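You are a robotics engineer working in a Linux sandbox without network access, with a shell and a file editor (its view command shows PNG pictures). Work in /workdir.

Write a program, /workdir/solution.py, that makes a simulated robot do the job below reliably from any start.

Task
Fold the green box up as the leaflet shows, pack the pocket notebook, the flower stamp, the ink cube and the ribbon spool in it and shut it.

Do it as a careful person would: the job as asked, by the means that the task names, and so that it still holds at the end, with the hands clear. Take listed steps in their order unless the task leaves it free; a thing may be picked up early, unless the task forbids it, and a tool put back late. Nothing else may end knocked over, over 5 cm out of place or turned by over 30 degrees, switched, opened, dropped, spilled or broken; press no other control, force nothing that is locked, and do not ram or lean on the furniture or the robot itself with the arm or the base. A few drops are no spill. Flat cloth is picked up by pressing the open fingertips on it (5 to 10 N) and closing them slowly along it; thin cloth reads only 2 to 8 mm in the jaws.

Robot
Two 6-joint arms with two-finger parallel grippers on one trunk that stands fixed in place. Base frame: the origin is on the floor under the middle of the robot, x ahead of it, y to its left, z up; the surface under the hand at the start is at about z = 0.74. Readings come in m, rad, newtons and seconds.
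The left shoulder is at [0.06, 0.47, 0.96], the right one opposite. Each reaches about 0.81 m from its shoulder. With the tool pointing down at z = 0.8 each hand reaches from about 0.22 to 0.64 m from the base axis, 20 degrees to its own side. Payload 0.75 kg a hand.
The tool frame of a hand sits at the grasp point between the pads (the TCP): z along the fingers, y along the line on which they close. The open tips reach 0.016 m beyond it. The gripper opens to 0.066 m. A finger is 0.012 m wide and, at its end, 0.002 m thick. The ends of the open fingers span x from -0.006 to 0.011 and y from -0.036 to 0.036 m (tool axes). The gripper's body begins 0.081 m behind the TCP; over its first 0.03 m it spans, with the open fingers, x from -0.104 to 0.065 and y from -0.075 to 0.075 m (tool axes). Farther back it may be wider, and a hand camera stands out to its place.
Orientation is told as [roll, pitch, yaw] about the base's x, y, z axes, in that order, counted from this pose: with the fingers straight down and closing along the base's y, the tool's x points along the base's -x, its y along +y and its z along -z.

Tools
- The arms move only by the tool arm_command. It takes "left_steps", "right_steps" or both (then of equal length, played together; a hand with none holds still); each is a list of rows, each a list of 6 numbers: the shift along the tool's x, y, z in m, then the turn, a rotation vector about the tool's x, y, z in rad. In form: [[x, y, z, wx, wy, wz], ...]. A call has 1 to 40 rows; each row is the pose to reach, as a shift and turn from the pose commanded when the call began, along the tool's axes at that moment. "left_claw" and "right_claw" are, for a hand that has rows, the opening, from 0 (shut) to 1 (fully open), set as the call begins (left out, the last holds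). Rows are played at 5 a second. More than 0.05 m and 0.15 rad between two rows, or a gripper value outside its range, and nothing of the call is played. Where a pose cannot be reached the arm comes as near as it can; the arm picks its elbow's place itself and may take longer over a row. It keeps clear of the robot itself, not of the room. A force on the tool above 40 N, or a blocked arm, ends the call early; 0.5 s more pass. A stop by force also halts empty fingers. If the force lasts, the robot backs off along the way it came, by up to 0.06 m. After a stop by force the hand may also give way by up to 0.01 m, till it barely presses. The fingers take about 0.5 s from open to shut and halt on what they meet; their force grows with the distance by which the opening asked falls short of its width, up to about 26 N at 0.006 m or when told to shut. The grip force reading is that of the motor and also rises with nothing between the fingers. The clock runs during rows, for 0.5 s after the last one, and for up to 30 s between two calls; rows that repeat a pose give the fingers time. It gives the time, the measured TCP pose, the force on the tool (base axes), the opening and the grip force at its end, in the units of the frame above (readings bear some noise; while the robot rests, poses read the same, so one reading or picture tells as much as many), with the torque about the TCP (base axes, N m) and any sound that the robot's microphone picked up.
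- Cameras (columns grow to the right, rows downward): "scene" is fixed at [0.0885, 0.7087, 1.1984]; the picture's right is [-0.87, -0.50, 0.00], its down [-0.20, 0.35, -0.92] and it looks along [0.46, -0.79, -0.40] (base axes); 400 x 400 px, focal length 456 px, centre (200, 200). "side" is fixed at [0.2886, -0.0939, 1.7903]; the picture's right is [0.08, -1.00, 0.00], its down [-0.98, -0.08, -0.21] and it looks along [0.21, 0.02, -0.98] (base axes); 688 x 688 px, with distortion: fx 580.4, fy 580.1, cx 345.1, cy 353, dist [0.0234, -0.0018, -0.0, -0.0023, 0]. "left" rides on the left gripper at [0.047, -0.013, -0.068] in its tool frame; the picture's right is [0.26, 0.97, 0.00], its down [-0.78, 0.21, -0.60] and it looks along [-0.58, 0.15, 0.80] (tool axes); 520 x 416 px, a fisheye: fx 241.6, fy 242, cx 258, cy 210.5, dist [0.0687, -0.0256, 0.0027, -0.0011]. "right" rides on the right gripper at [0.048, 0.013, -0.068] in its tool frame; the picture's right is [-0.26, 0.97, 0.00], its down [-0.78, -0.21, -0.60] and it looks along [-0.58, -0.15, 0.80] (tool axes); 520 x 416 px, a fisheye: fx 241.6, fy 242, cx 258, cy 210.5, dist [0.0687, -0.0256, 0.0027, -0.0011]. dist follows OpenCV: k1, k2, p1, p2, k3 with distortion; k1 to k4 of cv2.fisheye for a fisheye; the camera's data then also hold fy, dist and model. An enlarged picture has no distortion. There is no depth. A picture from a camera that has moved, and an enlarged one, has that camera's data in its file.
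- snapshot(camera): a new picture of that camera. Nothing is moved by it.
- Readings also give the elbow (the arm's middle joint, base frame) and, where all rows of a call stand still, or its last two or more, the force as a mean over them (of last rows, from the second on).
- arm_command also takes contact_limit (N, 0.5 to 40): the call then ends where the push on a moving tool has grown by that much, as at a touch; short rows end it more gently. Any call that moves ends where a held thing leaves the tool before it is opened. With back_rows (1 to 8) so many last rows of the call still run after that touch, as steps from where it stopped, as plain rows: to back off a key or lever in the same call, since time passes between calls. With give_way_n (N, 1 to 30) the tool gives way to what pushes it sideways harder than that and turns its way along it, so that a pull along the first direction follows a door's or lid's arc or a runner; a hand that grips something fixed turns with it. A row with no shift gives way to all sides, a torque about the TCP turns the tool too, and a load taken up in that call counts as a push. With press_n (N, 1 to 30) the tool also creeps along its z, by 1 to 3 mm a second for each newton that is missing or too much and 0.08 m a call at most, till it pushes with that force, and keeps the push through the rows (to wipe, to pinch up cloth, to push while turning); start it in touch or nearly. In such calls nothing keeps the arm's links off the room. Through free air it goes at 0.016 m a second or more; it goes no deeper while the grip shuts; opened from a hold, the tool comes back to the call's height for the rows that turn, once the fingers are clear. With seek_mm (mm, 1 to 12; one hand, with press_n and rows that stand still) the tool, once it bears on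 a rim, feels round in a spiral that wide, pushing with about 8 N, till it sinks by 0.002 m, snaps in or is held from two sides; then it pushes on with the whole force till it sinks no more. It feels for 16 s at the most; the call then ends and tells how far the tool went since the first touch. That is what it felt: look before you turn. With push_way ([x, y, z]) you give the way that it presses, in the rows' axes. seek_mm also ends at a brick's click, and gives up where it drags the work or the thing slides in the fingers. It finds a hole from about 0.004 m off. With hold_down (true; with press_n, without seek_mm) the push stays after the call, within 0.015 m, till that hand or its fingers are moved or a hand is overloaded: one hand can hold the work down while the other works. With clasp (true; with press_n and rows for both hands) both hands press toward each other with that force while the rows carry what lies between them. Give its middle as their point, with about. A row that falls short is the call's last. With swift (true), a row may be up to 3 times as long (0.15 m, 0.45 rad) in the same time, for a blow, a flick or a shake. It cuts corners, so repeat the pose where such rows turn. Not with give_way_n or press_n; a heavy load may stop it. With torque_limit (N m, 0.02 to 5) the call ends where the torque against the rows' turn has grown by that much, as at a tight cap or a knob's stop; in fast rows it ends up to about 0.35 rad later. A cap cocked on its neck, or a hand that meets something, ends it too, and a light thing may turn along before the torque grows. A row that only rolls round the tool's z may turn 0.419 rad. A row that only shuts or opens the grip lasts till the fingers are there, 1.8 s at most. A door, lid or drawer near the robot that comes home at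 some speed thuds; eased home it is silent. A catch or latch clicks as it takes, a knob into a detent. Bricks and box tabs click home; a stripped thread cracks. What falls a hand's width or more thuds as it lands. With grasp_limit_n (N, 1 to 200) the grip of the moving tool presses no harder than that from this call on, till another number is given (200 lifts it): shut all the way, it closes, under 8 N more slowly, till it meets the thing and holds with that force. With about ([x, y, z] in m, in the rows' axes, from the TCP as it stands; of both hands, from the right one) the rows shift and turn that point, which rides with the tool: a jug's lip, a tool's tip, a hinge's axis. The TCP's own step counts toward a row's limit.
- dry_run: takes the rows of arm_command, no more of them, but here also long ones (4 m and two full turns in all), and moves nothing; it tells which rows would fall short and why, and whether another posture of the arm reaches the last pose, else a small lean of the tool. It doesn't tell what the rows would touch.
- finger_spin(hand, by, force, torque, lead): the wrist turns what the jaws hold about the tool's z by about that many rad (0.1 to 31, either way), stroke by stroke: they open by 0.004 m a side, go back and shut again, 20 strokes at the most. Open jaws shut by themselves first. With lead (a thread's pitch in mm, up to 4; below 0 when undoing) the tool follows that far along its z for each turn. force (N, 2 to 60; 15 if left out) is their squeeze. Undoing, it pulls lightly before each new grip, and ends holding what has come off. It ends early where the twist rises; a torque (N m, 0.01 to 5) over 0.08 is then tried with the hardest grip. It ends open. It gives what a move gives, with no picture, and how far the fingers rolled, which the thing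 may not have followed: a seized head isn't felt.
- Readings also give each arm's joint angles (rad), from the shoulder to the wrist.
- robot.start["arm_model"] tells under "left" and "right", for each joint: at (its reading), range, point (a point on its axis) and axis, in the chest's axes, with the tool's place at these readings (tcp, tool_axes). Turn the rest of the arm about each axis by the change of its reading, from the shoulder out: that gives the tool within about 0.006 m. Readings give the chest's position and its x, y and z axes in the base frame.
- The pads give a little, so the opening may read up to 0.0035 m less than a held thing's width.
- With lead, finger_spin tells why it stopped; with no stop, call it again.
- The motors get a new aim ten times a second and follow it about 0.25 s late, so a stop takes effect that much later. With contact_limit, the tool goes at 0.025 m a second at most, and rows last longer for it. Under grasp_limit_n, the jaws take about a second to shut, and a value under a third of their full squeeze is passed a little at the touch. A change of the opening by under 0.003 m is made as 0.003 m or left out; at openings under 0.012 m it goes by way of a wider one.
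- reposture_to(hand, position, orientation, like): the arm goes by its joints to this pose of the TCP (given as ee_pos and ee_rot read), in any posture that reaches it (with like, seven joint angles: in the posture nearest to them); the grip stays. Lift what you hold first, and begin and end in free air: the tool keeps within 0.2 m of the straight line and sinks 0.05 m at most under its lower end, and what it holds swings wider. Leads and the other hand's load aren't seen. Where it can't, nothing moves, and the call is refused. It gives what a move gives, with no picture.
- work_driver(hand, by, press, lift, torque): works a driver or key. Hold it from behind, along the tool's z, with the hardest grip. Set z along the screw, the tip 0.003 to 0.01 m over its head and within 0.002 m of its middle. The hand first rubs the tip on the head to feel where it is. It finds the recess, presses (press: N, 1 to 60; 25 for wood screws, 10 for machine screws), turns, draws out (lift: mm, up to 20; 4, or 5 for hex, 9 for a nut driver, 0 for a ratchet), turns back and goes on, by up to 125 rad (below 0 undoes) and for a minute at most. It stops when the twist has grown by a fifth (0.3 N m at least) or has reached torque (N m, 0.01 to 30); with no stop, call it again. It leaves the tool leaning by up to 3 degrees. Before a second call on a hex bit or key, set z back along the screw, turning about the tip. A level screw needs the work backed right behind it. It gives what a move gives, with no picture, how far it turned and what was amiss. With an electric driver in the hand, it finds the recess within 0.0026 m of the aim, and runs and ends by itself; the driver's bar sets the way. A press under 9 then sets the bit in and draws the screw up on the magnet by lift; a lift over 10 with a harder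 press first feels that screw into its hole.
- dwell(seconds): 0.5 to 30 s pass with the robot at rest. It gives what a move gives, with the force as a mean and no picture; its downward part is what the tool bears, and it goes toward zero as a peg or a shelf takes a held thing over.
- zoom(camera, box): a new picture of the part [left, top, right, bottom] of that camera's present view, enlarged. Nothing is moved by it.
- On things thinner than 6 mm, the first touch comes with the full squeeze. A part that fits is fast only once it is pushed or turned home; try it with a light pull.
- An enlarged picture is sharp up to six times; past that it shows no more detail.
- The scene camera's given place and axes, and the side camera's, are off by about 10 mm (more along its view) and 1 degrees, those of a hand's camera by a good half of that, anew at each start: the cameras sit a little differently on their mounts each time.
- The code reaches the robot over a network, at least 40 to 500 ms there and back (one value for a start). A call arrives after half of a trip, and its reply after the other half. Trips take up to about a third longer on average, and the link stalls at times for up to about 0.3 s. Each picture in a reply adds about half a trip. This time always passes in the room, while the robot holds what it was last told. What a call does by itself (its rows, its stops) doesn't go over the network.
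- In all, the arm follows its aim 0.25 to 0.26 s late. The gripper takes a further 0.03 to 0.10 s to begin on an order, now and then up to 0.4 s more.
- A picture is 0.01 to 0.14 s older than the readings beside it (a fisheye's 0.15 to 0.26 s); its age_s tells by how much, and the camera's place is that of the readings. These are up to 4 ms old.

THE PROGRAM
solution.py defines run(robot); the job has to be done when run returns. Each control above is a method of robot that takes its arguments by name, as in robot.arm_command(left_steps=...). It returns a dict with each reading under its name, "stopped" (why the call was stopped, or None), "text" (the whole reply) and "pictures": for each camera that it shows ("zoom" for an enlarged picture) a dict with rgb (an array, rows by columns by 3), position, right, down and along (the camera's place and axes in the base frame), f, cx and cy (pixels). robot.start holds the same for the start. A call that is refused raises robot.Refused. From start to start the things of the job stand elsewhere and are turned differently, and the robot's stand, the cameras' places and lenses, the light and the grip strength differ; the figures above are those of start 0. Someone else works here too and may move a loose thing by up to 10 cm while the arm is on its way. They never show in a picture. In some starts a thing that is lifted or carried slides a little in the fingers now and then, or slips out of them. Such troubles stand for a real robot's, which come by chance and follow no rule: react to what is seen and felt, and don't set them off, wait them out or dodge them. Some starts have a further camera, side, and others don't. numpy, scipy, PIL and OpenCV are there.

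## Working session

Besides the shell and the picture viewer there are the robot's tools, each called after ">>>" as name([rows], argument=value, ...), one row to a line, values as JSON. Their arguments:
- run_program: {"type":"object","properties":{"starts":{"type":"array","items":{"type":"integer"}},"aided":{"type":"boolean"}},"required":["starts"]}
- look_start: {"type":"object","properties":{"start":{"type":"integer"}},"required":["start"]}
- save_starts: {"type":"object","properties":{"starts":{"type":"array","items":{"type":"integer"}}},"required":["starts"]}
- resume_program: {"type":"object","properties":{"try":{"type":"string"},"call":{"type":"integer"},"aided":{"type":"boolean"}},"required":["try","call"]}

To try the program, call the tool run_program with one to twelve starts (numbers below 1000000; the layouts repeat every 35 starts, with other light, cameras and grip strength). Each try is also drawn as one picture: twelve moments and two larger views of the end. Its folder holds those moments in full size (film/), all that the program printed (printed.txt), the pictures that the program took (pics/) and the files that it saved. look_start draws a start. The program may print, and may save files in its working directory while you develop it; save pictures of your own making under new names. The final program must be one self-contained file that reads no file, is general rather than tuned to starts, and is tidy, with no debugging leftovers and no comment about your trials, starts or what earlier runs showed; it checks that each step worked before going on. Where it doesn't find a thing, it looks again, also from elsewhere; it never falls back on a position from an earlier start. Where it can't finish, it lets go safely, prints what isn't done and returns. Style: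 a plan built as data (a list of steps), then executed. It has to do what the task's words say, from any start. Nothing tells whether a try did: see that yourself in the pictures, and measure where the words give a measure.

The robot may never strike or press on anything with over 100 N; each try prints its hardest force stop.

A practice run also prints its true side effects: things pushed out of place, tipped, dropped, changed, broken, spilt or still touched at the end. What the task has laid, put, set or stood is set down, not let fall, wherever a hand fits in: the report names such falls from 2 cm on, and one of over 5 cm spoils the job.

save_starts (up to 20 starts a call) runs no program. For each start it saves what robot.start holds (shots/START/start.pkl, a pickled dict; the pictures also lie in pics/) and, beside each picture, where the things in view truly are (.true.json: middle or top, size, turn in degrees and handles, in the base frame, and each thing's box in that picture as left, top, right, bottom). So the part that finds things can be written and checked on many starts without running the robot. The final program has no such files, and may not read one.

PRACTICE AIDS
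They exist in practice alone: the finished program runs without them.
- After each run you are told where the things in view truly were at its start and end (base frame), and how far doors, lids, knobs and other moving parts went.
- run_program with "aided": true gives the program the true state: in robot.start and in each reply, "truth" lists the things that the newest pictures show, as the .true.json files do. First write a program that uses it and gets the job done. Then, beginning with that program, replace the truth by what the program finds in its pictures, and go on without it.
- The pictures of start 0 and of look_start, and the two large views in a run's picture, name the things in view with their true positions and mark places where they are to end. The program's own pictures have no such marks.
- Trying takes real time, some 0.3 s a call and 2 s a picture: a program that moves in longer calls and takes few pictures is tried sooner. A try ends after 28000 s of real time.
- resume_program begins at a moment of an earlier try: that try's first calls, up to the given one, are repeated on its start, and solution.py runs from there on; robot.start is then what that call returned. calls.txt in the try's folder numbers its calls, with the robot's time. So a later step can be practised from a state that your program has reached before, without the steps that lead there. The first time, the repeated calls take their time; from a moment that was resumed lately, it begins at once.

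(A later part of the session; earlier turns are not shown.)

```bash
cd /workdir; cat src/c_see.py
```

```text
# ---------------------------------------------------------------- pictures

TABLE = 740.0
Edges = namedtuple("Edges", "owner points normals targets sigmas")


def blurred(image, sigma):
    return cv2.GaussianBlur(image.astype(np.float32), (0, 0), sigma)


def disc(radius):
    return cv2.getStructuringElement(cv2.MORPH_ELLIPSE, (2 * radius + 1, 2 * radius + 1))


def table_colour(picture):
    """The colour of the table round the largest green patch, as gains that average 1."""
    rgb = blurred(picture["rgb"], 1) + 6
    green = (rgb[..., 1] > 1.2 * rgb[..., 0]) & (rgb[..., 1] > 1.08 * rgb[..., 2])
    count, labels, stats, _ = cv2.connectedComponentsWithStats(green.astype(np.uint8))
    if count < 2 or stats[1:, 4].max() < 300:
        return None
    patch = (labels == 1 + stats[1:, 4].argmax()).astype(np.uint8)
    ring = rgb[cv2.dilate(patch, disc(14)) > cv2.dilate(patch, disc(4))]
    ring = ring[ring[:, 1] > 1.25 * np.median(rgb[patch > 0, 1])]
    return np.median(ring / ring.mean(1, keepdims=True), 0) if len(ring) > 50 else None


class View:
    """A picture, balanced so that the table is grey, and the place of its camera."""

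    def __init__(self, picture, place, white):
        self.place, self.model, self.dist = place, picture.get("model"), picture.get("dist")
        self.focal = np.array([picture["f"], picture.get("fy", picture["f"])])
        self.centre = np.array([picture["cx"], picture["cy"]]) - 0.5
        self.rgb = picture["rgb"] / np.float32(white)
        red, green, blue = np.moveaxis(self.rgb, -1, 0)
        self.green = green - red - 3 * np.maximum(blue - 1.1 * green, 0)
        light = blurred(green, 0.8)
        share = blurred(self.green, 0.8) / (light + 8)
        card = share > 0.17
        dark = ~card & (light < (0.95 * np.percentile(light[card], 70) if card.sum() > 200 else 0))
        dark &= blurred(red - green, 0.8) < 0.08 * light + 4
        robot = cv2.morphologyEx(dark.astype(np.uint8), cv2.MORPH_OPEN, disc(3))
        self.known = 1 - cv2.dilate(robot, disc(2)).astype(np.float32)
        self.card = np.clip((share - 0.16) / 0.1, -1, 1) * self.known

    def coloured(self, hue, saturation):
        hues, saturations, values = np.moveaxis(cv2.cvtColor(blurred(self.rgb, 0.6), cv2.COLOR_RGB2HSV), -1, 0)
        return ((np.abs(wrap(hues - hue)) < 13) & (saturations > saturation) & (values > 25)).astype(np.float32)

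    def grey(self):
        """1 where the picture has the table's colour, -1 where it shows something else, 0 on the robot."""
        saturations = cv2.cvtColor(blurred(self.rgb, 1.5) + 4, cv2.COLOR_RGB2HSV)[..., 1]
        return np.where(saturations < 0.075, 1, -1) * self.known

    def project(self, points):
        x, y, z = np.moveaxis(carry(inverse(self.place), points), -1, 0)
        if self.model == "fisheye":
            off = np.hypot(x, y) + 1e-9
            angle = np.minimum(np.arctan2(off, z), 1.5)
            scale = angle * np.polyval([*self.dist[::-1], 1], angle ** 2) / off
            x, y = x * scale, y * scale
        else:
            x, y = x / np.maximum(z, 1e-3), y / np.maximum(z, 1e-3)
            if self.dist is not None:
                k1, k2, p1, p2, k3 = self.dist
                r2 = np.minimum(x * x + y * y, 2)
                scale = np.polyval([k3, k2, k1, 1], r2)
                x, y = (x * scale + 2 * p1 * x * y + p2 * (r2 + 2 * x * x),
                        y * scale + 2 * p2 * x * y + p1 * (r2 + 2 * y * y))
        return np.stack([x, y], -1) * self.focal + self.centre

    def sample(self, image, points):
        """The image's values where the points show; 0 for those out of the picture."""
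        u, v = np.moveaxis(self.project(points), -1, 0)
        return map_coordinates(image, [v, u], order=1)

    def pixel(self, points):
        """The size of a pixel at the points."""
        return np.linalg.norm(points - self.place[:3, 3], axis=-1) / self.focal[0]


def grid(xs, ys, z):
    return np.stack(np.broadcast_arrays(xs[:, None], ys, z), -1).astype(float)


def search(views, points, weights, around, reach, swing, step=5.0, swing_step=3.0):
    """The pose on the table, near around, at which the weighted points show greenest, and its score."""
    cells = np.ceil(np.array(reach) / step).astype(int)
    rim = int(np.linalg.norm(points[:, :2], axis=1).max() / step) + 2
    xs, ys = (around[i, 3] + step * np.arange(-cells[i] - rim, cells[i] + rim + 1) for i in (0, 1))
    heights, layer = np.unique(np.round(points[:, 2] / step), return_inverse=True)
    maps = [sum(view.sample(view.card, grid(xs, ys, around[2, 3] + step * height)) for view in views)
            for height in heights]
    best = -np.inf, None
    for yaw in heading(around) + np.arange(-swing, swing + 0.01, swing_step):
        corners = np.round(carry(turn(2, yaw), points)[:, :2] / step).astype(int) + rim
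        scores = sum(weight * maps[k][i:i + 2 * cells[0] + 1, j:j + 2 * cells[1] + 1]
                     for (i, j), k, weight in zip(corners, layer, weights))
        i, j = np.unravel_index(scores.argmax(), scores.shape)
        if scores[i, j] > best[0]:
            best = scores[i, j], shift(xs[rim + i], ys[rim + j], around[2, 3]) @ turn(2, yaw)
    return best[1], best[0] / np.abs(weights).sum()


# ---------------------------------------------------------------- seeing the box

def sides(outline):
    return list(zip(outline, np.roll(outline, -1, 0)))


def bounding_planes(name):
    """Normals, offsets and whether it is green, for each face of a panel. The cut edges are brown."""
    hull = cv2.convexHull(OUTLINE[name][:, :2].astype(np.float32))[:, 0]
    faces = [(0, 0, side, CARD / 2, 1) for side in (-1, 1)]
    for a, b in sides(hull):
        normal = unit(np.array([b[1] - a[1], a[0] - b[0]]))
        middle = carry(CREASE[name], [*(a + b) / 2, 0])
        joined = [n for n in CREASED if name in (n, PANELS[n].parent) and abs(carry(inverse(CREASE[n]), middle)[1]) < 0.1
                  and np.hypot(*(b - a)) < 1.4 * BREADTH[n] + 12]
        faces.append((*normal, 0, normal @ a, bool(joined)))
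    return np.array(faces, np.float32)


def rim_points(name, gap=5):
    """Points along the outline of both faces of a panel, and the outline's direction there."""
    found = [(a + unit(b - a) * along + side * Z * CARD / 2, unit(b - a))
             for a, b in sides(OUTLINE[name]) for side in (-1, 1)
             for along in np.arange(3, np.linalg.norm(b - a) - 2.5, gap)]
    return np.moveaxis(np.array(found), 1, 0)


def face_points(name, gap=13):
    low, high = OUTLINE[name].min(0), OUTLINE[name].max(0)
    points = grid(*[np.linspace(low[i] + 2, high[i] - 2, int((high[i] - low[i]) / gap) + 2) for i in (0, 1)], 0)
    points = points.reshape(-1, 3)
    return points[(points @ FACES[name][:, :3].T < FACES[name][:, 3]).all(1)]


FACES = {name: bounding_planes(name) for name in PANELS}
RIMS = {name: rim_points(name) for name in PANELS}
SPOTS = {name: face_points(name) for name in PANELS}
CARRIED = {name: [name] for name in PANELS}
for _name in reversed(CREASED):
    CARRIED[PANELS[_name].parent] += CARRIED[_name]


def cast(box, eye, points, names=PANELS):
    """For the rays from eye through the points: how far on each meets the box (1 at its point), and if on green."""
    rays = (points - eye).reshape(-1, 3).astype(np.float32)
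    depth, green = np.full(len(rays), np.inf, np.float32), np.zeros(len(rays), np.float32)
    for name in names:
        T, faces = box.panel(name), FACES[name]
        normals = (faces[:, :3] @ T[:3, :3].T).astype(np.float32)
        slope = normals @ rays.T + np.float32(1e-9)
        reach = (faces[:, 3] - normals @ (eye - T[:3, 3])).astype(np.float32)[:, None] / slope
        entries = np.where(slope < 0, reach, 0)
        entry = entries.max(0)
        hit = np.flatnonzero((entry > 0) & (entry < np.minimum(depth, np.where(slope > 0, reach, np.inf).min(0))))
        depth[hit], green[hit] = entry[hit], faces[entries[:, hit].argmax(0), 4]
    return depth.reshape(points.shape[:-1]), green.reshape(points.shape[:-1])


def match(view, image, known, points, normals, expected, step, least):
    """Finds where, along its normal, the image runs like expected(spots) near each point."""
    stride = step * view.pixel(points)
    spots = points[:, None] + np.arange(-14, 15)[:, None] * (stride[:, None] * normals)[:, None]
    pattern = gaussian_filter1d(expected(spots[:, 5:-5]), 1.6, axis=1, mode="nearest")[:, 3:-3]
    pattern = pattern - pattern.mean(1, keepdims=True)
    seen = sliding_window_view(view.sample(blurred(image, max(1.5 * step - 0.5, 0.3)), spots), 13, 1)
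    clear = sliding_window_view(view.sample(known, spots), 13, 1).min(-1) > 0.5
    seen = seen - seen.mean(-1, keepdims=True)
    power, overlap = (pattern ** 2).sum(1)[:, None] + 1e-3, (seen * pattern[:, None]).sum(-1)
    likeness = overlap / np.sqrt(power * ((seen ** 2).sum(-1) + 1e-3))
    peaks = ((overlap >= np.maximum(np.roll(overlap, 1, 1), np.roll(overlap, -1, 1))) & clear & (likeness > 0.75)
             & (overlap > least * power))[:, 1:-1]
    best = 1 + (peaks * (overlap * likeness ** 2)[:, 1:-1] / (1 + (np.arange(-7, 8) / 7) ** 2)).argmax(1)
    before, at, after = (likeness[np.arange(len(points)), best + k] for k in (-1, 0, 1))
    offset = best - 8 + np.clip((after - before) / np.maximum(4 * at - 2 * before - 2 * after, 1e-4), -1, 1)
    good = peaks.any(1) & (power[:, 0] > 0.25)
    return good, points + (offset * stride)[:, None] * normals, stride


def box_edges(view, box, step):
    """Measures in a view those edges of the box at which green should end; also names the panels of all it tried."""
    eye = view.place[:3, 3]
    owner = np.concatenate([[name] * RIMS[name].shape[1] for name in PANELS])
    points = np.concatenate([carry(box.panel(name), RIMS[name][0]) for name in PANELS])
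    along = np.concatenate([RIMS[name][1] @ box.panel(name)[:3, :3].T for name in PANELS])
    normals = np.cross(unit(points - eye), along)
    keep = (np.linalg.norm(normals, axis=1) > 0.35) & (view.sample(view.known, points) > 0)
    owner, points, normals = owner[keep], points[keep], unit(normals[keep])
    depth, green = cast(box, eye, points[:, None] + np.array([-0.05, 0.05])[:, None] * normals[:, None])
    keep = (green[:, 0] != green[:, 1]) & (np.abs(depth.min(1) - 1) * np.linalg.norm(points - eye, axis=1) < 1.5)
    owner, points, normals = owner[keep], points[keep], normals[keep]
    if not len(points):
        return Edges(owner, points, normals, points, np.zeros(0)), owner
    good, targets, stride = match(view, view.green, view.known, points, normals,
                                  lambda spots: cast(box, eye, spots)[1], step, 6)
    return Edges(owner[good], points[good], normals[good], targets[good], stride[good] + 0.15), owner


def camera_slopes(view, edges):
    """How each edge's miss grows with a nudge of the camera."""
    R = view.place[:3, :3]
    return -np.c_[edges.normals @ R, np.cross(edges.points - view.place[:3, 3], edges.normals) @ R]


def misses(edges):
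    return ((edges.points - edges.targets) * edges.normals).sum(1)


def robust_step(slopes, miss, sigmas, moved, spreads):
    """The change that best removes the misses, held back by the spreads; also its information and the weights."""
    slopes, miss, change = slopes / sigmas[:, None], miss / sigmas, np.zeros(len(spreads))
    for tolerance in (8, 5, 3, 2, 1.4, 1, 1):
        weights = 1 / (1 + ((miss + slopes @ change) / tolerance) ** 2) ** 2
        information = slopes.T @ (slopes * weights[:, None]) / 3
        change = -np.linalg.solve(information + np.diag(spreads ** -2.0),
                                  slopes.T @ (weights * miss) / 3 + moved / spreads ** 2)
    return change, information, weights


def place_camera(view, given, measure, steps, spreads):
    """Moves a view's camera till the edges that measure(step) finds fit; returns their information and number."""
    for step in steps:
        edges = measure(step)
        change, information, weights = robust_step(camera_slopes(view, edges), misses(edges), edges.sigmas,
                                                   apart(given, view.place), np.repeat(spreads, 3))
        view.place = view.place @ nudge(change)
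    return information, weights.sum()


def place_on_blank(view, blank, reach, swing):
    """Corrects a view's camera by the flat blank."""
    seen, _ = search([view], *blank_pattern(), blank.place, (reach, reach), swing)
    given, view.place = view.place, blank.place @ inverse(seen) @ view.place
    return place_camera(view, given, lambda step: box_edges(view, blank, step)[0], (4, 3, 2, 1.2, 0.7, 0.7), (15, 0.05))


def blank_pattern(gap=14):
    """Points on and round the flat blank: 1 for green, -1 for not."""
    points = grid(np.arange(-161, 162, gap), np.arange(-210, 350, gap), CARD / 2).reshape(-1, 3)
    return points, 2 * cast(Box(np.eye(4)), 1e5 * Z, points)[1] - 1


def find_place(views, box, reach, swing):
    points = np.concatenate([carry(inverse(box.place) @ box.panel(name), SPOTS[name]) for name in PANELS])
    box.place, _ = search(views, points, np.ones(len(points)), box.place, (reach, reach), swing, 4.0, 2.0)


def find_angle(views, box, name, angles, prior=0.0):
    """Sets a crease to the one of the angles that explains the green in the views best."""
    boxes = [box.folded({name: angle}) for angle in angles]
    corners = np.concatenate([carry(other.panel(n), OUTLINE[n]) for other in boxes for n in CARRIED[name]])
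    middle, scores = corners.mean(0), -prior * (np.asarray(angles) - box.angle[name]) ** 2
    for view in views:
        eye = view.place[:3, 3]
        if (middle - eye) @ view.place[:3, 2] < 40:
            continue
        flat = (corners - eye) * (np.linalg.norm(middle - eye) / ((corners - eye) @ unit(middle - eye)))[:, None]
        axes = np.linalg.svd(flat - flat.mean(0), full_matrices=False)[2]
        local = flat @ axes.T
        gap = max(1.3, np.sqrt(np.ptp(local[:, 0]) * np.ptp(local[:, 1]) / 9000))
        points = grid(*[np.arange(local[:, i].min() - 3, local[:, i].max() + 3, gap) for i in (0, 1)], local[0, 2])
        points = points.reshape(-1, 3)
        points = (points + gap * np.random.default_rng(0).uniform(-0.5, 0.5, points.shape) * [1, 1, 0]) @ axes + eye
        card = view.sample(view.card, points)
        points, card = points[card != 0], card[card != 0]
        behind, green = cast(box, eye, points, [n for n in PANELS if n not in CARRIED[name]])
        for i, other in enumerate(boxes):
            depth, own = cast(other, eye, points, CARRIED[name])
            scores[i] += gap ** 2 * (np.where(depth < behind, own, green) @ card)
    box.angle[name] = float(angles[scores.argmax()])


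def fit_box(views, box, spreads, steps=(2, 1.2, 0.7, 0.7)):
    """Fits place and angles to the edges; returns for each panel how many edge points fit and how many should."""
    prior = np.r_[15, 15, 5, [spreads.get(name, 1.5) for name in CREASED],
                  np.repeat([(0.4, 7e-4 + 2e-6 * np.linalg.norm((view.place - box.place)[:3, 3])) for view in views], 3)]
    moved, own, views = np.zeros(len(prior)), 3 + len(CREASED), [copy.copy(view) for view in views]
    for step in steps:
        found, tried = zip(*[box_edges(view, box, step) for view in views])
        edges = Edges(*map(np.concatenate, zip(*found)))
        turning = [np.cross(T[:3, axis], edges.points - T[:3, 3]) * np.isin(edges.owner, CARRIED[name])[:, None]
                   for T, axis, name in [(box.place, 2, "base")] + [(box.crease(n), 0, n) for n in CREASED]]
        slopes = np.c_[edges.normals[:, :2], np.radians((np.array(turning) * edges.normals).sum(-1)).T,
                       block_diag(*[camera_slopes(view, part) for view, part in zip(views, found)])]
        change, _, weights = robust_step(slopes, misses(edges), edges.sigmas, moved, prior)
        moved += change
        box.place = shift(*change[:2], 0) @ box.place @ turn(2, change[2])
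        box.angle.update({name: box.angle[name] + d for name, d in zip(CREASED, change[3:own])})
        for view, d in zip(views, change[own:].reshape(-1, 6)):
            view.place = view.place @ nudge(d)
    tried = np.concatenate(tried)
    return {name: np.array([(weights[edges.owner == name] > 0.25).sum(), (tried == name).sum()]) for name in PANELS}


# ---------------------------------------------------------------- seeing the rest

# A thing looks alike when turned by its period; so many corners of its foot have its colour.
# Its slot is its place in the box, where the jaws hold it along the slot's x.
Kind = namedtuple("Kind", "size period corners hue saturation slot")
THINGS = {"pocket notebook": Kind(np.array([55, 85, 16]), 180, 2, 223, 0.36, shift(0, 37, CARD / 2) @ turn(2, 90)),
          "ribbon spool": Kind(np.array([46, 46, 18]), 15, 24, 256, 0.22, shift(0, -26, CARD / 2)),
          "flower stamp": Kind(np.array([38, 38, 20]), 90, 4, 25, 0.17, shift(50, -24, CARD / 2) @ turn(2, 90)),
          "ink cube": Kind(np.array([34, 34, 20]), 90, 4, -4, 0.28, shift(-51, -24, CARD / 2) @ turn(2, 90))}
AREA = (130, 860), (-760, 760)
LEAFLET_LEAN = turn(1, 30)
# The leaflet's figures: to the left of its middle, up from its foot, half width and half height.
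FIGURES = [(149, 51, 44, 30), (23, 52, 52, 35), (-128, 48, 35, 35),
           *[(y, up, 46, 22) for y in (149, 50, -50, -152) for up in (137, 223)]]


def ring(count):
    angles = np.arange(count) * 360 / count
    return np.c_[cos(angles), sin(angles)]


def find_leaflet(views):
    """The leaning leaflet as a block, found by its green figures; None if no view shows it."""
    spots = [((0, y + size * wide * a, up + size * high * b), weight * high / 35)
             for y, up, wide, high in FIGURES for size, weight in ((0.55, 1), (1.35, -1)) for a, b in ring(8)]
    points, weights = map(np.array, zip(*spots))
    foot, score = search(views, carry(LEAFLET_LEAN, points), weights, shift(620, 0, TABLE), (220, 520), 36, 6.0)
    if score > 0.35:
        return Block("leaflet", foot @ LEAFLET_LEAN, np.array([-4, -216, 0]), np.array([150, 216, 315]))


def find_table(views, gap=5):
    """The corners of the part of the table's top that the views show."""
    points = grid(*[np.arange(*span, gap) for span in AREA], TABLE)
    votes = sum(view.sample(view.grey(), points) for view in views)
    top = cv2.morphologyEx((votes > 0.5).astype(np.uint8), cv2.MORPH_OPEN, disc(2))
    _, labels, stats, _ = cv2.connectedComponentsWithStats(top)
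    top = (top > 0) & (stats[labels, 4] * gap ** 2 > 15000)
    if not top.any():
        raise Trouble("the table is not in view")
    return cv2.convexHull(points[top][:, :2].astype(np.float32))[:, 0].astype(float)


def inset(corners, points):
    """How far the points lie inside a convex outline whose corners run anticlockwise."""
    along = unit(np.roll(corners, -1, 0) - corners)
    inward = np.c_[-along[:, 1], along[:, 0]]
    return (points[..., :2] @ inward.T - (corners * inward).sum(1)).min(-1)


def footprint(name):
    kind = THINGS[name]
    return (ring(24) if kind.corners > 4 else np.array([(1, -1), (1, 1), (-1, 1), (-1, -1)])) * kind.size[:2] / 2


def thing_block(name, place):
    size = THINGS[name].size
    return Block(name, place, size * [-0.5, -0.5, 0], size * [0.5, 0.5, 1])


def find_thing(view, name, table, area=AREA, gap=2.0):
    """The patch of a thing's colour that best has its shape: the doubt in mm, and its place."""
    kind, eye, ways = THINGS[name], view.place[:3, 3], ring(36)
    points = grid(*[np.arange(*span, gap) for span in area], TABLE + kind.size[2])
    mask = view.sample(view.coloured(kind.hue, kind.saturation), points) > 0.5
    mask[mask] = inset(table, points[mask]) > 3
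    yaws = np.radians(np.arange(0, 360, 1.5))
    top = footprint(name) @ np.swapaxes(about(2, yaws)[:, :2, :2], 1, 2)
    best = np.inf, None
    for outline in cv2.findContours(mask.astype(np.uint8), cv2.RETR_EXTERNAL, cv2.CHAIN_APPROX_SIMPLE)[0]:
        rim = points[outline[:, 0, 1], outline[:, 0, 0]]
        if cv2.contourArea(cv2.convexHull(outline)) * gap ** 2 < 0.5 * kind.size[0] * kind.size[1]:
            continue
        foot = (top + (eye[:2] - rim[:, :2].mean(0) - top) * kind.size[2] / (eye[2] - TABLE))[:, :kind.corners]
        beyond = (rim[:, :2] @ ways.T).max(0) - (np.concatenate([top, foot], 1) @ ways.T).max(1)
        centres = 2 * beyond @ ways / len(ways)
        rest = beyond - centres @ ways.T - np.clip(beyond.mean(1, keepdims=True), -2.5, 1)
        doubts = np.sqrt((rest ** 2).mean(1)) + view.pixel(rim[0]) / 2
        i = doubts.argmin()
        if doubts[i] < best[0]:
            best = doubts[i], pose(np.r_[centres[i], TABLE], about(2, yaws[i]))
    return best


# ---------------------------------------------------------------- calibrating

def finger_edges(view, image, width, step):
    """Measures the outline of the dark fingers in a view whose place is given in the tool's frame."""
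    points, along, inside = [], [], []
    for side in (-1, 1):
        inner, outer = np.array([-1.25, width / 2, 16]), np.array([8.3, width / 2 + 2.7, 16])
        for start, way, lengths in ((inner, X, np.linspace(2.4, 7.2, 5)),
                                    (inner, np.array([-0.35, 0.095, -1]), np.linspace(2, 50, 16)),
                                    (outer, np.array([0.215, 0.398, -1]), np.linspace(2, 30, 12))):
            points += [(start + length * way) * [1, side, 1] for length in lengths]
            along += [way * [1, side, 1]] * len(lengths)
            inside += [np.array([2, side * (width / 2 + 4), 0])] * len(lengths)
    points = np.array(points)
    normals = unit(np.cross(points - view.place[:3, 3], along))
    normals *= np.sign(((points - inside) * normals).sum(1))[:, None]
    bright = np.tile(np.clip(np.arange(-9, 10) + 0.5, 0, 1), (len(points), 1))
    good, targets, stride = match(view, image, np.ones_like(image), points, normals, lambda spots: bright, step, 25)
    return Edges(None, points[good], normals[good], targets[good], stride[good] + 0.1)


def whitening(information, floor):
    """The matrix that turns a miss of a measured pose into standard deviations."""
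    doubt = np.linalg.inv(information + np.diag(np.repeat([100, 0.3], 3) ** -2.0)) + np.diag(np.repeat(floor, 3) ** 2)
    return np.linalg.cholesky(np.linalg.inv(doubt)).T


def see_fingers(hand, views):
    """The place of a hand's camera by its fingers, and the whitening of that."""
    view = copy.copy(views[0])
    view.place, image = hand.given_mount, np.percentile([v.rgb[..., 1] for v in views], 75, axis=0)
    information, count = place_camera(view, view.place, lambda step: finger_edges(view, image, hand.width, step),
                                      (4, 4, 3, 2, 1.2, 0.7, 0.7), (4, 0.01))
    if count < 25:
        raise Trouble(f"the {hand.name} camera does not show its fingers")
    return view.place, whitening(information, (0.15, 0.001))


def fit_arms(hands, blank, sightings, fingers):
    """Fits the joints' offsets, the shoulders, the cameras' mounts and the blank's place to where the cameras were.

    A sighting is a hand, its posture, its camera's pose in the blank's frame and the whitening of that.
    Returns each sighting's miss in standard deviations.
    """
    first = blank.place
    spreads = np.r_[40, 40, 6, np.tile([0.04] * 6 + [6] * 3 + [0.01, 0.01, 1e-4] + [4] * 3 + [0.01] * 3, 2)]

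    def errors(scaled):
        x = scaled * spreads
        blank.place = shift(*x[:2], 0) @ first @ turn(2, x[2])
        for hand, own in zip(hands, x[3:].reshape(2, 18)):
            hand.offsets, hand.mount = own[:6], hand.given_mount @ nudge(own[12:])
            hand.base = pose(hand.shoulder) @ nudge(own[6:12]) @ pose(-hand.shoulder)
        return np.array([white @ apart(blank.place @ seen, hand.camera(q)) for hand, q, seen, white in sightings]
                        + [white @ apart(seen, hand.mount) for hand, (seen, white) in zip(hands, fingers)])

    scaled, weights = np.zeros(len(spreads)), np.ones(len(sightings) + 2)
    for tolerance in (30, 10, 5, 3, 3):
        miss = errors(scaled)
        slopes = np.stack([(errors(scaled + 1e-3 * e) - miss) / 1e-3 for e in np.eye(len(scaled))], -1)
        for _ in range(4):
            weighted = (slopes * weights[:, None, None]).reshape(-1, len(scaled))
            change = -np.linalg.solve(weighted.T @ slopes.reshape(-1, len(scaled)) + np.eye(len(scaled)),
                                      weighted.T @ miss.ravel() + scaled)
            weights = 1 / (1 + ((miss + slopes @ change) ** 2).mean(1) / tolerance ** 2) ** 2
        scaled += change
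    return np.sqrt((errors(scaled) ** 2).mean(1))[:-2]
```

```bash
cd /workdir; cat src/d_plan.py src/e_watch.py
```

```text
# ---------------------------------------------------------------- choosing postures and paths

PLATFORM = Block("platform", np.eye(4), np.array([-500, -700, 0]), np.array([180, 700, 835]))
LEANS = (-25, -15, -8, 0, 8, 15, 25)
Choice = namedtuple("Choice", "score hand options postures")


def finger_shape():
    back = np.repeat(np.arange(0, 60, 1.0), 8)
    across_share, outer = np.resize(np.linspace(0, 1, 4), len(back)), np.resize([0] * 4 + [1] * 4, len(back))
    return np.stack([(1 - across_share) * (-4.75 - 0.35 * back) + across_share * (4.8 + 0.215 * back),
                     np.where(outer, 2.7 + 0.398 * back, 0.095 * back), -back], 1)


FINGER = finger_shape()
SHUT_FINGERS = np.r_[FINGER, FINGER * [1, -1, 1]]


def jaws(crease, along, lean, flip):
    """Poses whose jaws close across a crease: the inner fingertip out from and above it, the hand rolled inward."""
    def at(out, up, roll=0, width=0):
        return (crease @ shift(along, out, up) @ turn(0, roll) @ turn(1, lean)
                @ shift(-4.8 * np.sign(lean), width / 2, 0) @ turn(0, 180) @ turn(2, 180 * flip))
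    return at


def leaning(hand, place, lean, spin, bearing=0):
    """A downward pose at place whose fingers point away from the shoulder by lean."""
    d = place - hand.shoulder
    return pose(place) @ turn(2, np.degrees(np.arctan2(d[1], d[0])) + bearing) @ turn(1, -lean) @ DOWN @ turn(2, spin)


def touching(panel, name, along, out, axes, face=-1):
    """The pose in which shut fingers just touch a panel's outer face (or its inner one: face 1)."""
    T = pose(carry(panel, [along, out, 0]), axes[:3, :3])
    points = carry(inverse(panel) @ T, SHUT_FINGERS)
    over = (np.abs(points[:, 0]) < BREADTH[name] / 2) & (points[:, 1] < LENGTH[name])
    return pose(face * panel[:3, 2] * ((-face * points[over, 2]).max() + CARD / 2)) @ T


def block_gap(block, centres, radii):
    local = carry(inverse(block.frame), centres)
    return (np.linalg.norm(local - np.clip(local, block.low, block.high), axis=-1) - radii).min(-1)


def ball_gap(a, b):
    (pa, ra), (pb, rb) = a, b
    square = (pa * pa).sum(-1)[..., None] + (pb * pb).sum(-1)[..., None, :] - 2 * pa @ np.swapaxes(pb, -1, -2)
    return (np.sqrt(np.maximum(square, 0)) - ra[:, None] - rb).min(axis=(-1, -2))


class Planner(Rig):
    """Keeps the arms off the room, the work and each other."""

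    def __init__(self, robot):
        super().__init__(robot)
        self.table, self.box, self.leaflet, self.things = None, None, None, {}
        self.worst, self.ignored = 1.0, set()

    def obstacles(self, boxes=None):
        boxes = filter(None, [self.box]) if boxes is None else boxes
        return [PLATFORM, *filter(None, [self.leaflet]), *[block for box in boxes for block in box.blocks()],
                *[thing_block(name, place) for name, place in self.things.items() if name not in self.ignored]]

    def clearance(self, hand, q, width, touch=None, boxes=None, other=True):
        """The free room round the hand in each posture. The fingers may touch the table and what touch names."""
        centres, radii = hand.balls(q, width)
        fingers, body = (centres[..., :FINGERS, :], radii[:FINGERS]), (centres[..., FINGERS:, :], radii[FINGERS:])
        low = (centres, radii) if touch is None else body
        room = (low[0][..., 2] - low[1]).min(-1) - TABLE
        for block in self.obstacles(boxes):
            room = np.minimum(room, block_gap(block, *body) + 8 * (block.name in PANELS))
            if touch is None:
                room = np.minimum(room, block_gap(block, *fingers))
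            elif block.name not in touch:
                room = np.minimum(room, 2 * block_gap(block, *fingers) + 4 + 12 * (block.name in PANELS))
        if other:
            second = self.other(hand)
            room = np.minimum(room, ball_gap((centres, radii), second.balls(second.goal, second.width)))
        return room

    def choices(self, hands, path, width, touch, cost=None, boxes=None, stages=None, other=True, room=20, **options):
        """Rates path(hand, **options) for every mix of the options; the best comes first.

        All poses of the path are held against the boxes, or each against its own of the stages.
        """
        mixes = [dict(zip(options, values)) for values in itertools.product(*options.values())]
        found = []
        for hand in hands if mixes else ():
            q = hand.solve(np.array([path(hand, **mix) for mix in mixes]))
            margin = hand.margin(q)
            fit = np.flatnonzero(margin > 0)
            if not len(fit):
                continue
            if stages:
                rooms = np.min([self.clearance(hand, q[fit, k], width, touch, [box], other)
                                for k, box in enumerate(stages)], 0)
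            else:
                rooms = self.clearance(hand, q[fit], width, touch, boxes, other).min(-1)
            found += [Choice(min(margin[i] / 0.2, free / room, 1) - (cost(**mixes[i]) if cost else 0),
                             hand, mixes[i], q[i]) for i, free in zip(fit, rooms) if free > 0]
        if not found:
            raise Trouble("no posture reaches the work")
        return sorted(found, key=lambda choice: -choice.score)

    def choose(self, choices):
        self.worst = min(self.worst, choices[0].score)
        return choices[0]

    def route(self, hand, q, width):
        """A path by the joints to posture q, lifted as far as it has to be."""
        lift = np.array([0, -1, 0, 0, 1, 0])

        def above(posture, height):
            steps = posture + np.arange(0, 0.9, 0.02)[:, None] * lift
            steps = np.clip(steps, LOW + 0.03, HIGH - 0.03)
            return steps[np.argmin(np.abs(hand.at(steps)[:, 2, 3] - height))]

        def rows(*stops):
            return np.concatenate([np.linspace(a, b, int(np.abs((b - a) * [1.2, 1.2, 1, 1, 1, 0.7]).max() / 0.08) + 2)[1:]
                                   for a, b in zip(stops, stops[1:])])

        routes = [rows(hand.goal, q)]
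        for between, height in itertools.product(([], [self.rest(hand)]), (90, 130, 180, 240, 300)):
            routes.append(rows(hand.goal, *[above(p, TABLE + height) for p in (hand.goal, *between, q)], q))
        ends = self.clearance(hand, np.array([hand.goal, q]), width)
        lacks = []
        for postures in routes:
            gone = [np.linalg.norm(hand.at(postures)[:, :3, 3] - hand.at(end)[:3, 3], axis=1) for end in (hand.goal, q)]
            wanted = np.minimum(25, np.minimum(ends[0] + 0.15 * gone[0], ends[1] + 0.15 * gone[1]) - 2)
            room = self.clearance(hand, postures, width)
            lacks.append((wanted - room).max() if (room > np.minimum(3, wanted - 3)).all() else np.inf)
            if lacks[-1] <= 0:
                break
        if min(lacks) == np.inf:
            raise Trouble(f"no free way for the {hand.name} hand")
        return list(routes[np.argmin(lacks)])

    def travel(self, hand, T, width=None):
        q = hand.solve(T) if np.ndim(T) == 2 else T
        hand.trim = np.zeros(6)
        self.play({hand: self.route(hand, q, max(hand.width, width or 0))}, {hand: np.zeros(3)},
                  None if width is None else {hand: width})

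    @staticmethod
    def rest(hand):
        return np.array([-0.25, -0.25, 1.6, 0, 1.5, 0])

    def park(self, *hands):
        for hand in hands or self.hands:
            if np.abs(hand.goal - self.rest(hand)).max() > 0.02:
                self.travel(hand, self.rest(hand))
                self.anchor(hand)


# ---------------------------------------------------------------- looking

def gaze(hand, target, distance, lean, bearing=0, spin=0):
    """The pose from which the hand's camera has the target in the part of its picture that the fingers leave free."""
    sight = hand.mount[:3, 3] - TIP + distance * np.array([-sin(10), 0, cos(10)])
    return leaning(hand, target, lean, spin, bearing) @ pose(-sight)


def spread_out(choices, start, count):
    """So many postures that differ as much as they can, in a short round from start."""
    postures = np.array([choice.postures[0] for choice in choices])
    chosen = [postures[0]]
    while len(chosen) < min(count, len(postures)):
        gaps = np.linalg.norm((postures[:, None] - chosen) * [3, 3, 2, 1, 1.5, 0.5], axis=-1)
        chosen.append(postures[gaps.min(1).argmax()])
    while chosen:
        start = chosen.pop(int(np.abs(np.array(chosen) - start).max(1).argmin()))
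        yield start


class Watcher(Planner):
    """Finds out with the cameras where everything is."""

    def __init__(self, robot):
        super().__init__(robot)
        self.cameras = robot.start["pictures"]
        self.white, self.corrections, self.calibrated = {}, {}, False

    def correction(self, camera):
        """What leads from a camera's given pose to its true one."""
        if camera in self.corrections:
            return self.corrections[camera]
        hand = getattr(self, camera)
        return hand.camera(hand.read) @ inverse(hand.reading @ hand.given_mount)

    def picture(self, camera, points=None):
        """A new picture, enlarged on the points if there are any."""
        if points is None:
            return self.call("snapshot", camera=camera)["pictures"][camera]
        whole = self.cameras[camera]
        if camera in self.corrections:
            place = self.corrections[camera] @ camera_pose(whole)
        else:
            place = getattr(self, camera).camera(getattr(self, camera).read)
        size = np.array(whole["rgb"].shape[1::-1])
        spots = np.clip(View(whole, place, np.ones(3)).project(points), 0, size)
        half = size / 2 * np.clip((np.ptp(spots, axis=0) / size).max() + 0.06, 0.25, 1)
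        middle = np.clip((spots.min(0) + spots.max(0)) / 2, half, size - half)
        box = np.r_[middle - half, middle + half].round().astype(int).tolist()
        return self.call("zoom", camera=camera, box=box)["pictures"]["zoom"]

    def view(self, camera, points=None, picture=None):
        picture = picture or self.picture(camera, points)
        if self.white.get(camera) is None:
            self.white[camera] = table_colour(picture)
        white = np.array([1.13, 1.04, 0.83]) if self.white[camera] is None else self.white[camera]
        return View(picture, self.correction(camera) @ camera_pose(picture), white)

    def hand_view(self, hand):
        """A view from a hand, with the posture that its picture tells."""
        picture = self.picture(hand.name)
        return hand, hand.solve_as_read(camera_pose(picture) @ inverse(hand.given_mount)), self.view(hand.name, None, picture)

    def visit(self, hand, q):
        self.travel(hand, q, OPEN)
        self.wait(0.5)

    def lookout(self, hand, target, lean=25, distance=280):
        """Takes a hand to where its camera has a good view of the target."""
        def path(hand, far, slant, bearing):
            return [gaze(hand, target, far, slant, bearing)]

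        boxes = [self.box, self.box.folded({"back wall": 85, "lid": 5})][:1 + (self.box.angle["back wall"] > 20)]
        way = self.choices([hand], path, OPEN, None,
                           lambda far, slant, bearing: (far - distance) / 300 + abs(slant - lean) / 80 + abs(bearing) / 150,
                           boxes, room=45, far=distance + np.array([0, 50, 110]), slant=(0, 12, 25, 38, 50),
                           bearing=(-50, -25, 0, 25, 50))[0]
        self.visit(hand, way.postures[0])

    def find_blank(self, views):
        """Takes that guess at the blank's place whose edges the views bear out best."""
        guesses = [search([view], *blank_pattern(), shift(400, 0, TABLE + CARD / 2), (220, 380), 180, 10.0, 6.0)[0]
                   for view in views]
        counts = [sum(place_on_blank(copy.copy(view), Box(guess), 110, 12)[1] for view in views) for guess in guesses]
        if max(counts) < 220:
            raise Trouble("the flat box is not in view")
        self.box = Box(guesses[np.argmax(counts)])

    def calibrate(self, shots):
        """Fits the arms to pictures of the flat blank; returns those that agree."""
        fingers = [see_fingers(hand, [view for owner, _, view in shots if owner is hand]) for hand in self.hands]
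        for reach, swing in ((110, 12), (20, 0)):
            sightings, used = [], []
            for hand, q, view in shots:
                view.place = hand.camera(q)
                information, count = place_on_blank(view, self.box, reach, swing)
                if count > 60:
                    sightings.append((hand, q, inverse(self.box.place) @ view.place, whitening(information, (0.3, 0.001))))
                    used.append((hand, q, view))
            off = fit_arms(self.hands, self.box, sightings, fingers)
        for hand, q, view in shots:
            view.place = hand.camera(q)
        return [shot for shot, miss in zip(used, off) if miss < 2.5]

    def place_fixed_cameras(self):
        """Corrects the fixed cameras by the flat blank; those that show too little of it are left out."""
        corners, views = carry(self.box.place, blank_pattern(40)[0]), []
        for camera in list(self.corrections):
            view = self.view(camera, corners)
            given = view.place
            _, count = place_on_blank(view, self.box, 110, 12)
            if count > 110:
                self.corrections[camera] = view.place @ inverse(given) @ self.corrections[camera]
                views.append(self.view(camera))
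            else:
                del self.corrections[camera]
        return views

    def survey(self):
        """Finds the blank, the leaflet and the table, and learns how the arms and cameras truly lie."""
        self.calibrated, self.box = False, None
        self.corrections = {name: np.eye(4) for name in self.cameras if name not in ("left", "right")}
        for hand in self.hands:
            self.anchor(hand)
        for hand in self.hands:
            hand.offsets, hand.base, hand.mount = np.zeros(6), np.eye(4), hand.given_mount
            self.park(hand)
        fixed = [self.view(camera) for camera in self.corrections]
        for hand in self.hands:
            self.visit(hand, hand.solve(gaze(hand, np.array([390, -60 * hand.sign, TABLE]), 440, 10)))
        shots = [self.hand_view(hand) for hand in self.hands]
        self.find_blank(fixed + [view for *_, view in shots])
        self.calibrate(shots)
        for view in fixed:
            place_on_blank(view, self.box, 110, 12)
        self.leaflet = find_leaflet(fixed + [view for *_, view in shots])
        if self.leaflet is None:
            raise Trouble("the leaflet is not in view")

        def path(hand, along, far, lean, bearing, spin):
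            target = carry(self.box.place, [0, along, 0])
            return [gaze(hand, np.maximum(target, [300, -1e3, 0]), far, lean, bearing, spin)]

        for hand in self.hands:
            self.park(self.other(hand))
            ways = self.choices([hand], path, OPEN, None, room=70, along=(0, 130), far=(250, 330), lean=(0, 20, 40),
                                bearing=(-75, 0, 75), spin=range(0, 360, 45))
            for q in spread_out([way for way in ways if way.score > 0.8] or ways[:20], hand.goal, 9):
                self.visit(hand, q)
                shots.append(self.hand_view(hand))
        self.park()
        shots = self.calibrate(shots)
        if min(sum(owner is hand for owner, _, _ in shots) for hand in self.hands) < 7:
            raise Trouble("the pictures of the flat box do not agree")
        views = self.place_fixed_cameras() + [view for *_, view in shots]
        self.leaflet, self.table = find_leaflet(views) or self.leaflet, find_table(views)
        self.note_things(views, THINGS)
        self.calibrated = True

    def note_things(self, views, names, area=AREA, gap=2.5):
        """Takes each thing's place from the view that shows it best; returns the names of those not seen."""
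        missing = []
        for name in names:
            doubt, place = min((find_thing(view, name, self.table, area, gap) for view in views), key=lambda found: found[0])
            if doubt < 4.5:
                self.things[name] = place
            else:
                missing.append(name)
        return missing

    def seek(self, names):
        """Looks for things from one place after another till all are seen."""
        names = self.note_things([self.view(camera) for camera in self.corrections], names)
        spots = [self.things[name][:3, 3] for name in names if name in self.things] + [self.box.place[:3, 3]]
        for spot in spots + [np.array([x, y, TABLE]) for y in (330, -330, 0) for x in (360, 560)]:
            if not names:
                return
            hand = self.left if spot[1] > 0 else self.right
            self.park(self.other(hand))
            self.lookout(hand, spot, 5, 320)
            names = self.note_things([self.view(hand.name)], names)
        if names:
            raise Trouble(f"the {names[0]} is nowhere to be seen")

    def box_views(self, hands):
        corners = np.concatenate([carry(self.box.panel(name), OUTLINE[name]) for name in PANELS])
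        return [self.view(hand.name) for hand in hands] + [self.view(camera, corners) for camera in self.corrections]

    def look(self, names=(), hands=None):
        """Sees where the box is and how the named creases stand; the hands first go where they see them well."""
        hands = self.hands if hands is None else hands
        names = list(names)
        target = np.mean([carry(self.box.crease(name), [0, 0, 0]) for name in names or ["base"]], 0)
        for hand in sorted(hands, key=lambda hand: hand.at(hand.goal)[2, 3]):
            self.lookout(hand, 0.6 * target + 0.4 * carry(self.box.place, [0, 205 * any("lid" in n for n in names), 20]))
        views = self.box_views(hands)
        self.read_box(views, names)
        self.note_things(views, list(self.things))

    def read_box(self, views, names, reach=130):
        box = self.box
        find_place(views, box, reach, reach / 4)
        for _ in range(3):
            fit_box(views, box, dict.fromkeys(names, 10), (3, 1.5))
            for name in names + names[:-1]:
                find_angle(views, box, name, np.arange(-70 if "ear" in name else -2, 126, 2.0))
            tally = fit_box(views, box, dict.fromkeys(names, 6))
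            unexplained = [name for name in CREASED if tally[name][1] > 30 and tally[name][0] < 0.25 * tally[name][1]]
            if set(unexplained) <= set(names):
                break
            names = [name for name in CREASED if name in names + unexplained]
        fitting, expected = sum(tally.values())
        if fitting < 0.35 * expected + 20:
            raise Trouble("the box does not look as it should")

    def check_box(self, hand):
        """Makes sure, from where the hand is, that the box has not been moved."""
        views, box = self.box_views([hand]), copy.deepcopy(self.box)
        fitting, expected = sum(fit_box(views, box, {}, (2, 1.2, 0.7)).values())
        if fitting < 0.4 * expected - 10 or np.abs(apart(self.box.place, box.place) / np.repeat([5, 0.04], 3)).max() > 1:
            raise Trouble("the box has been moved")
```

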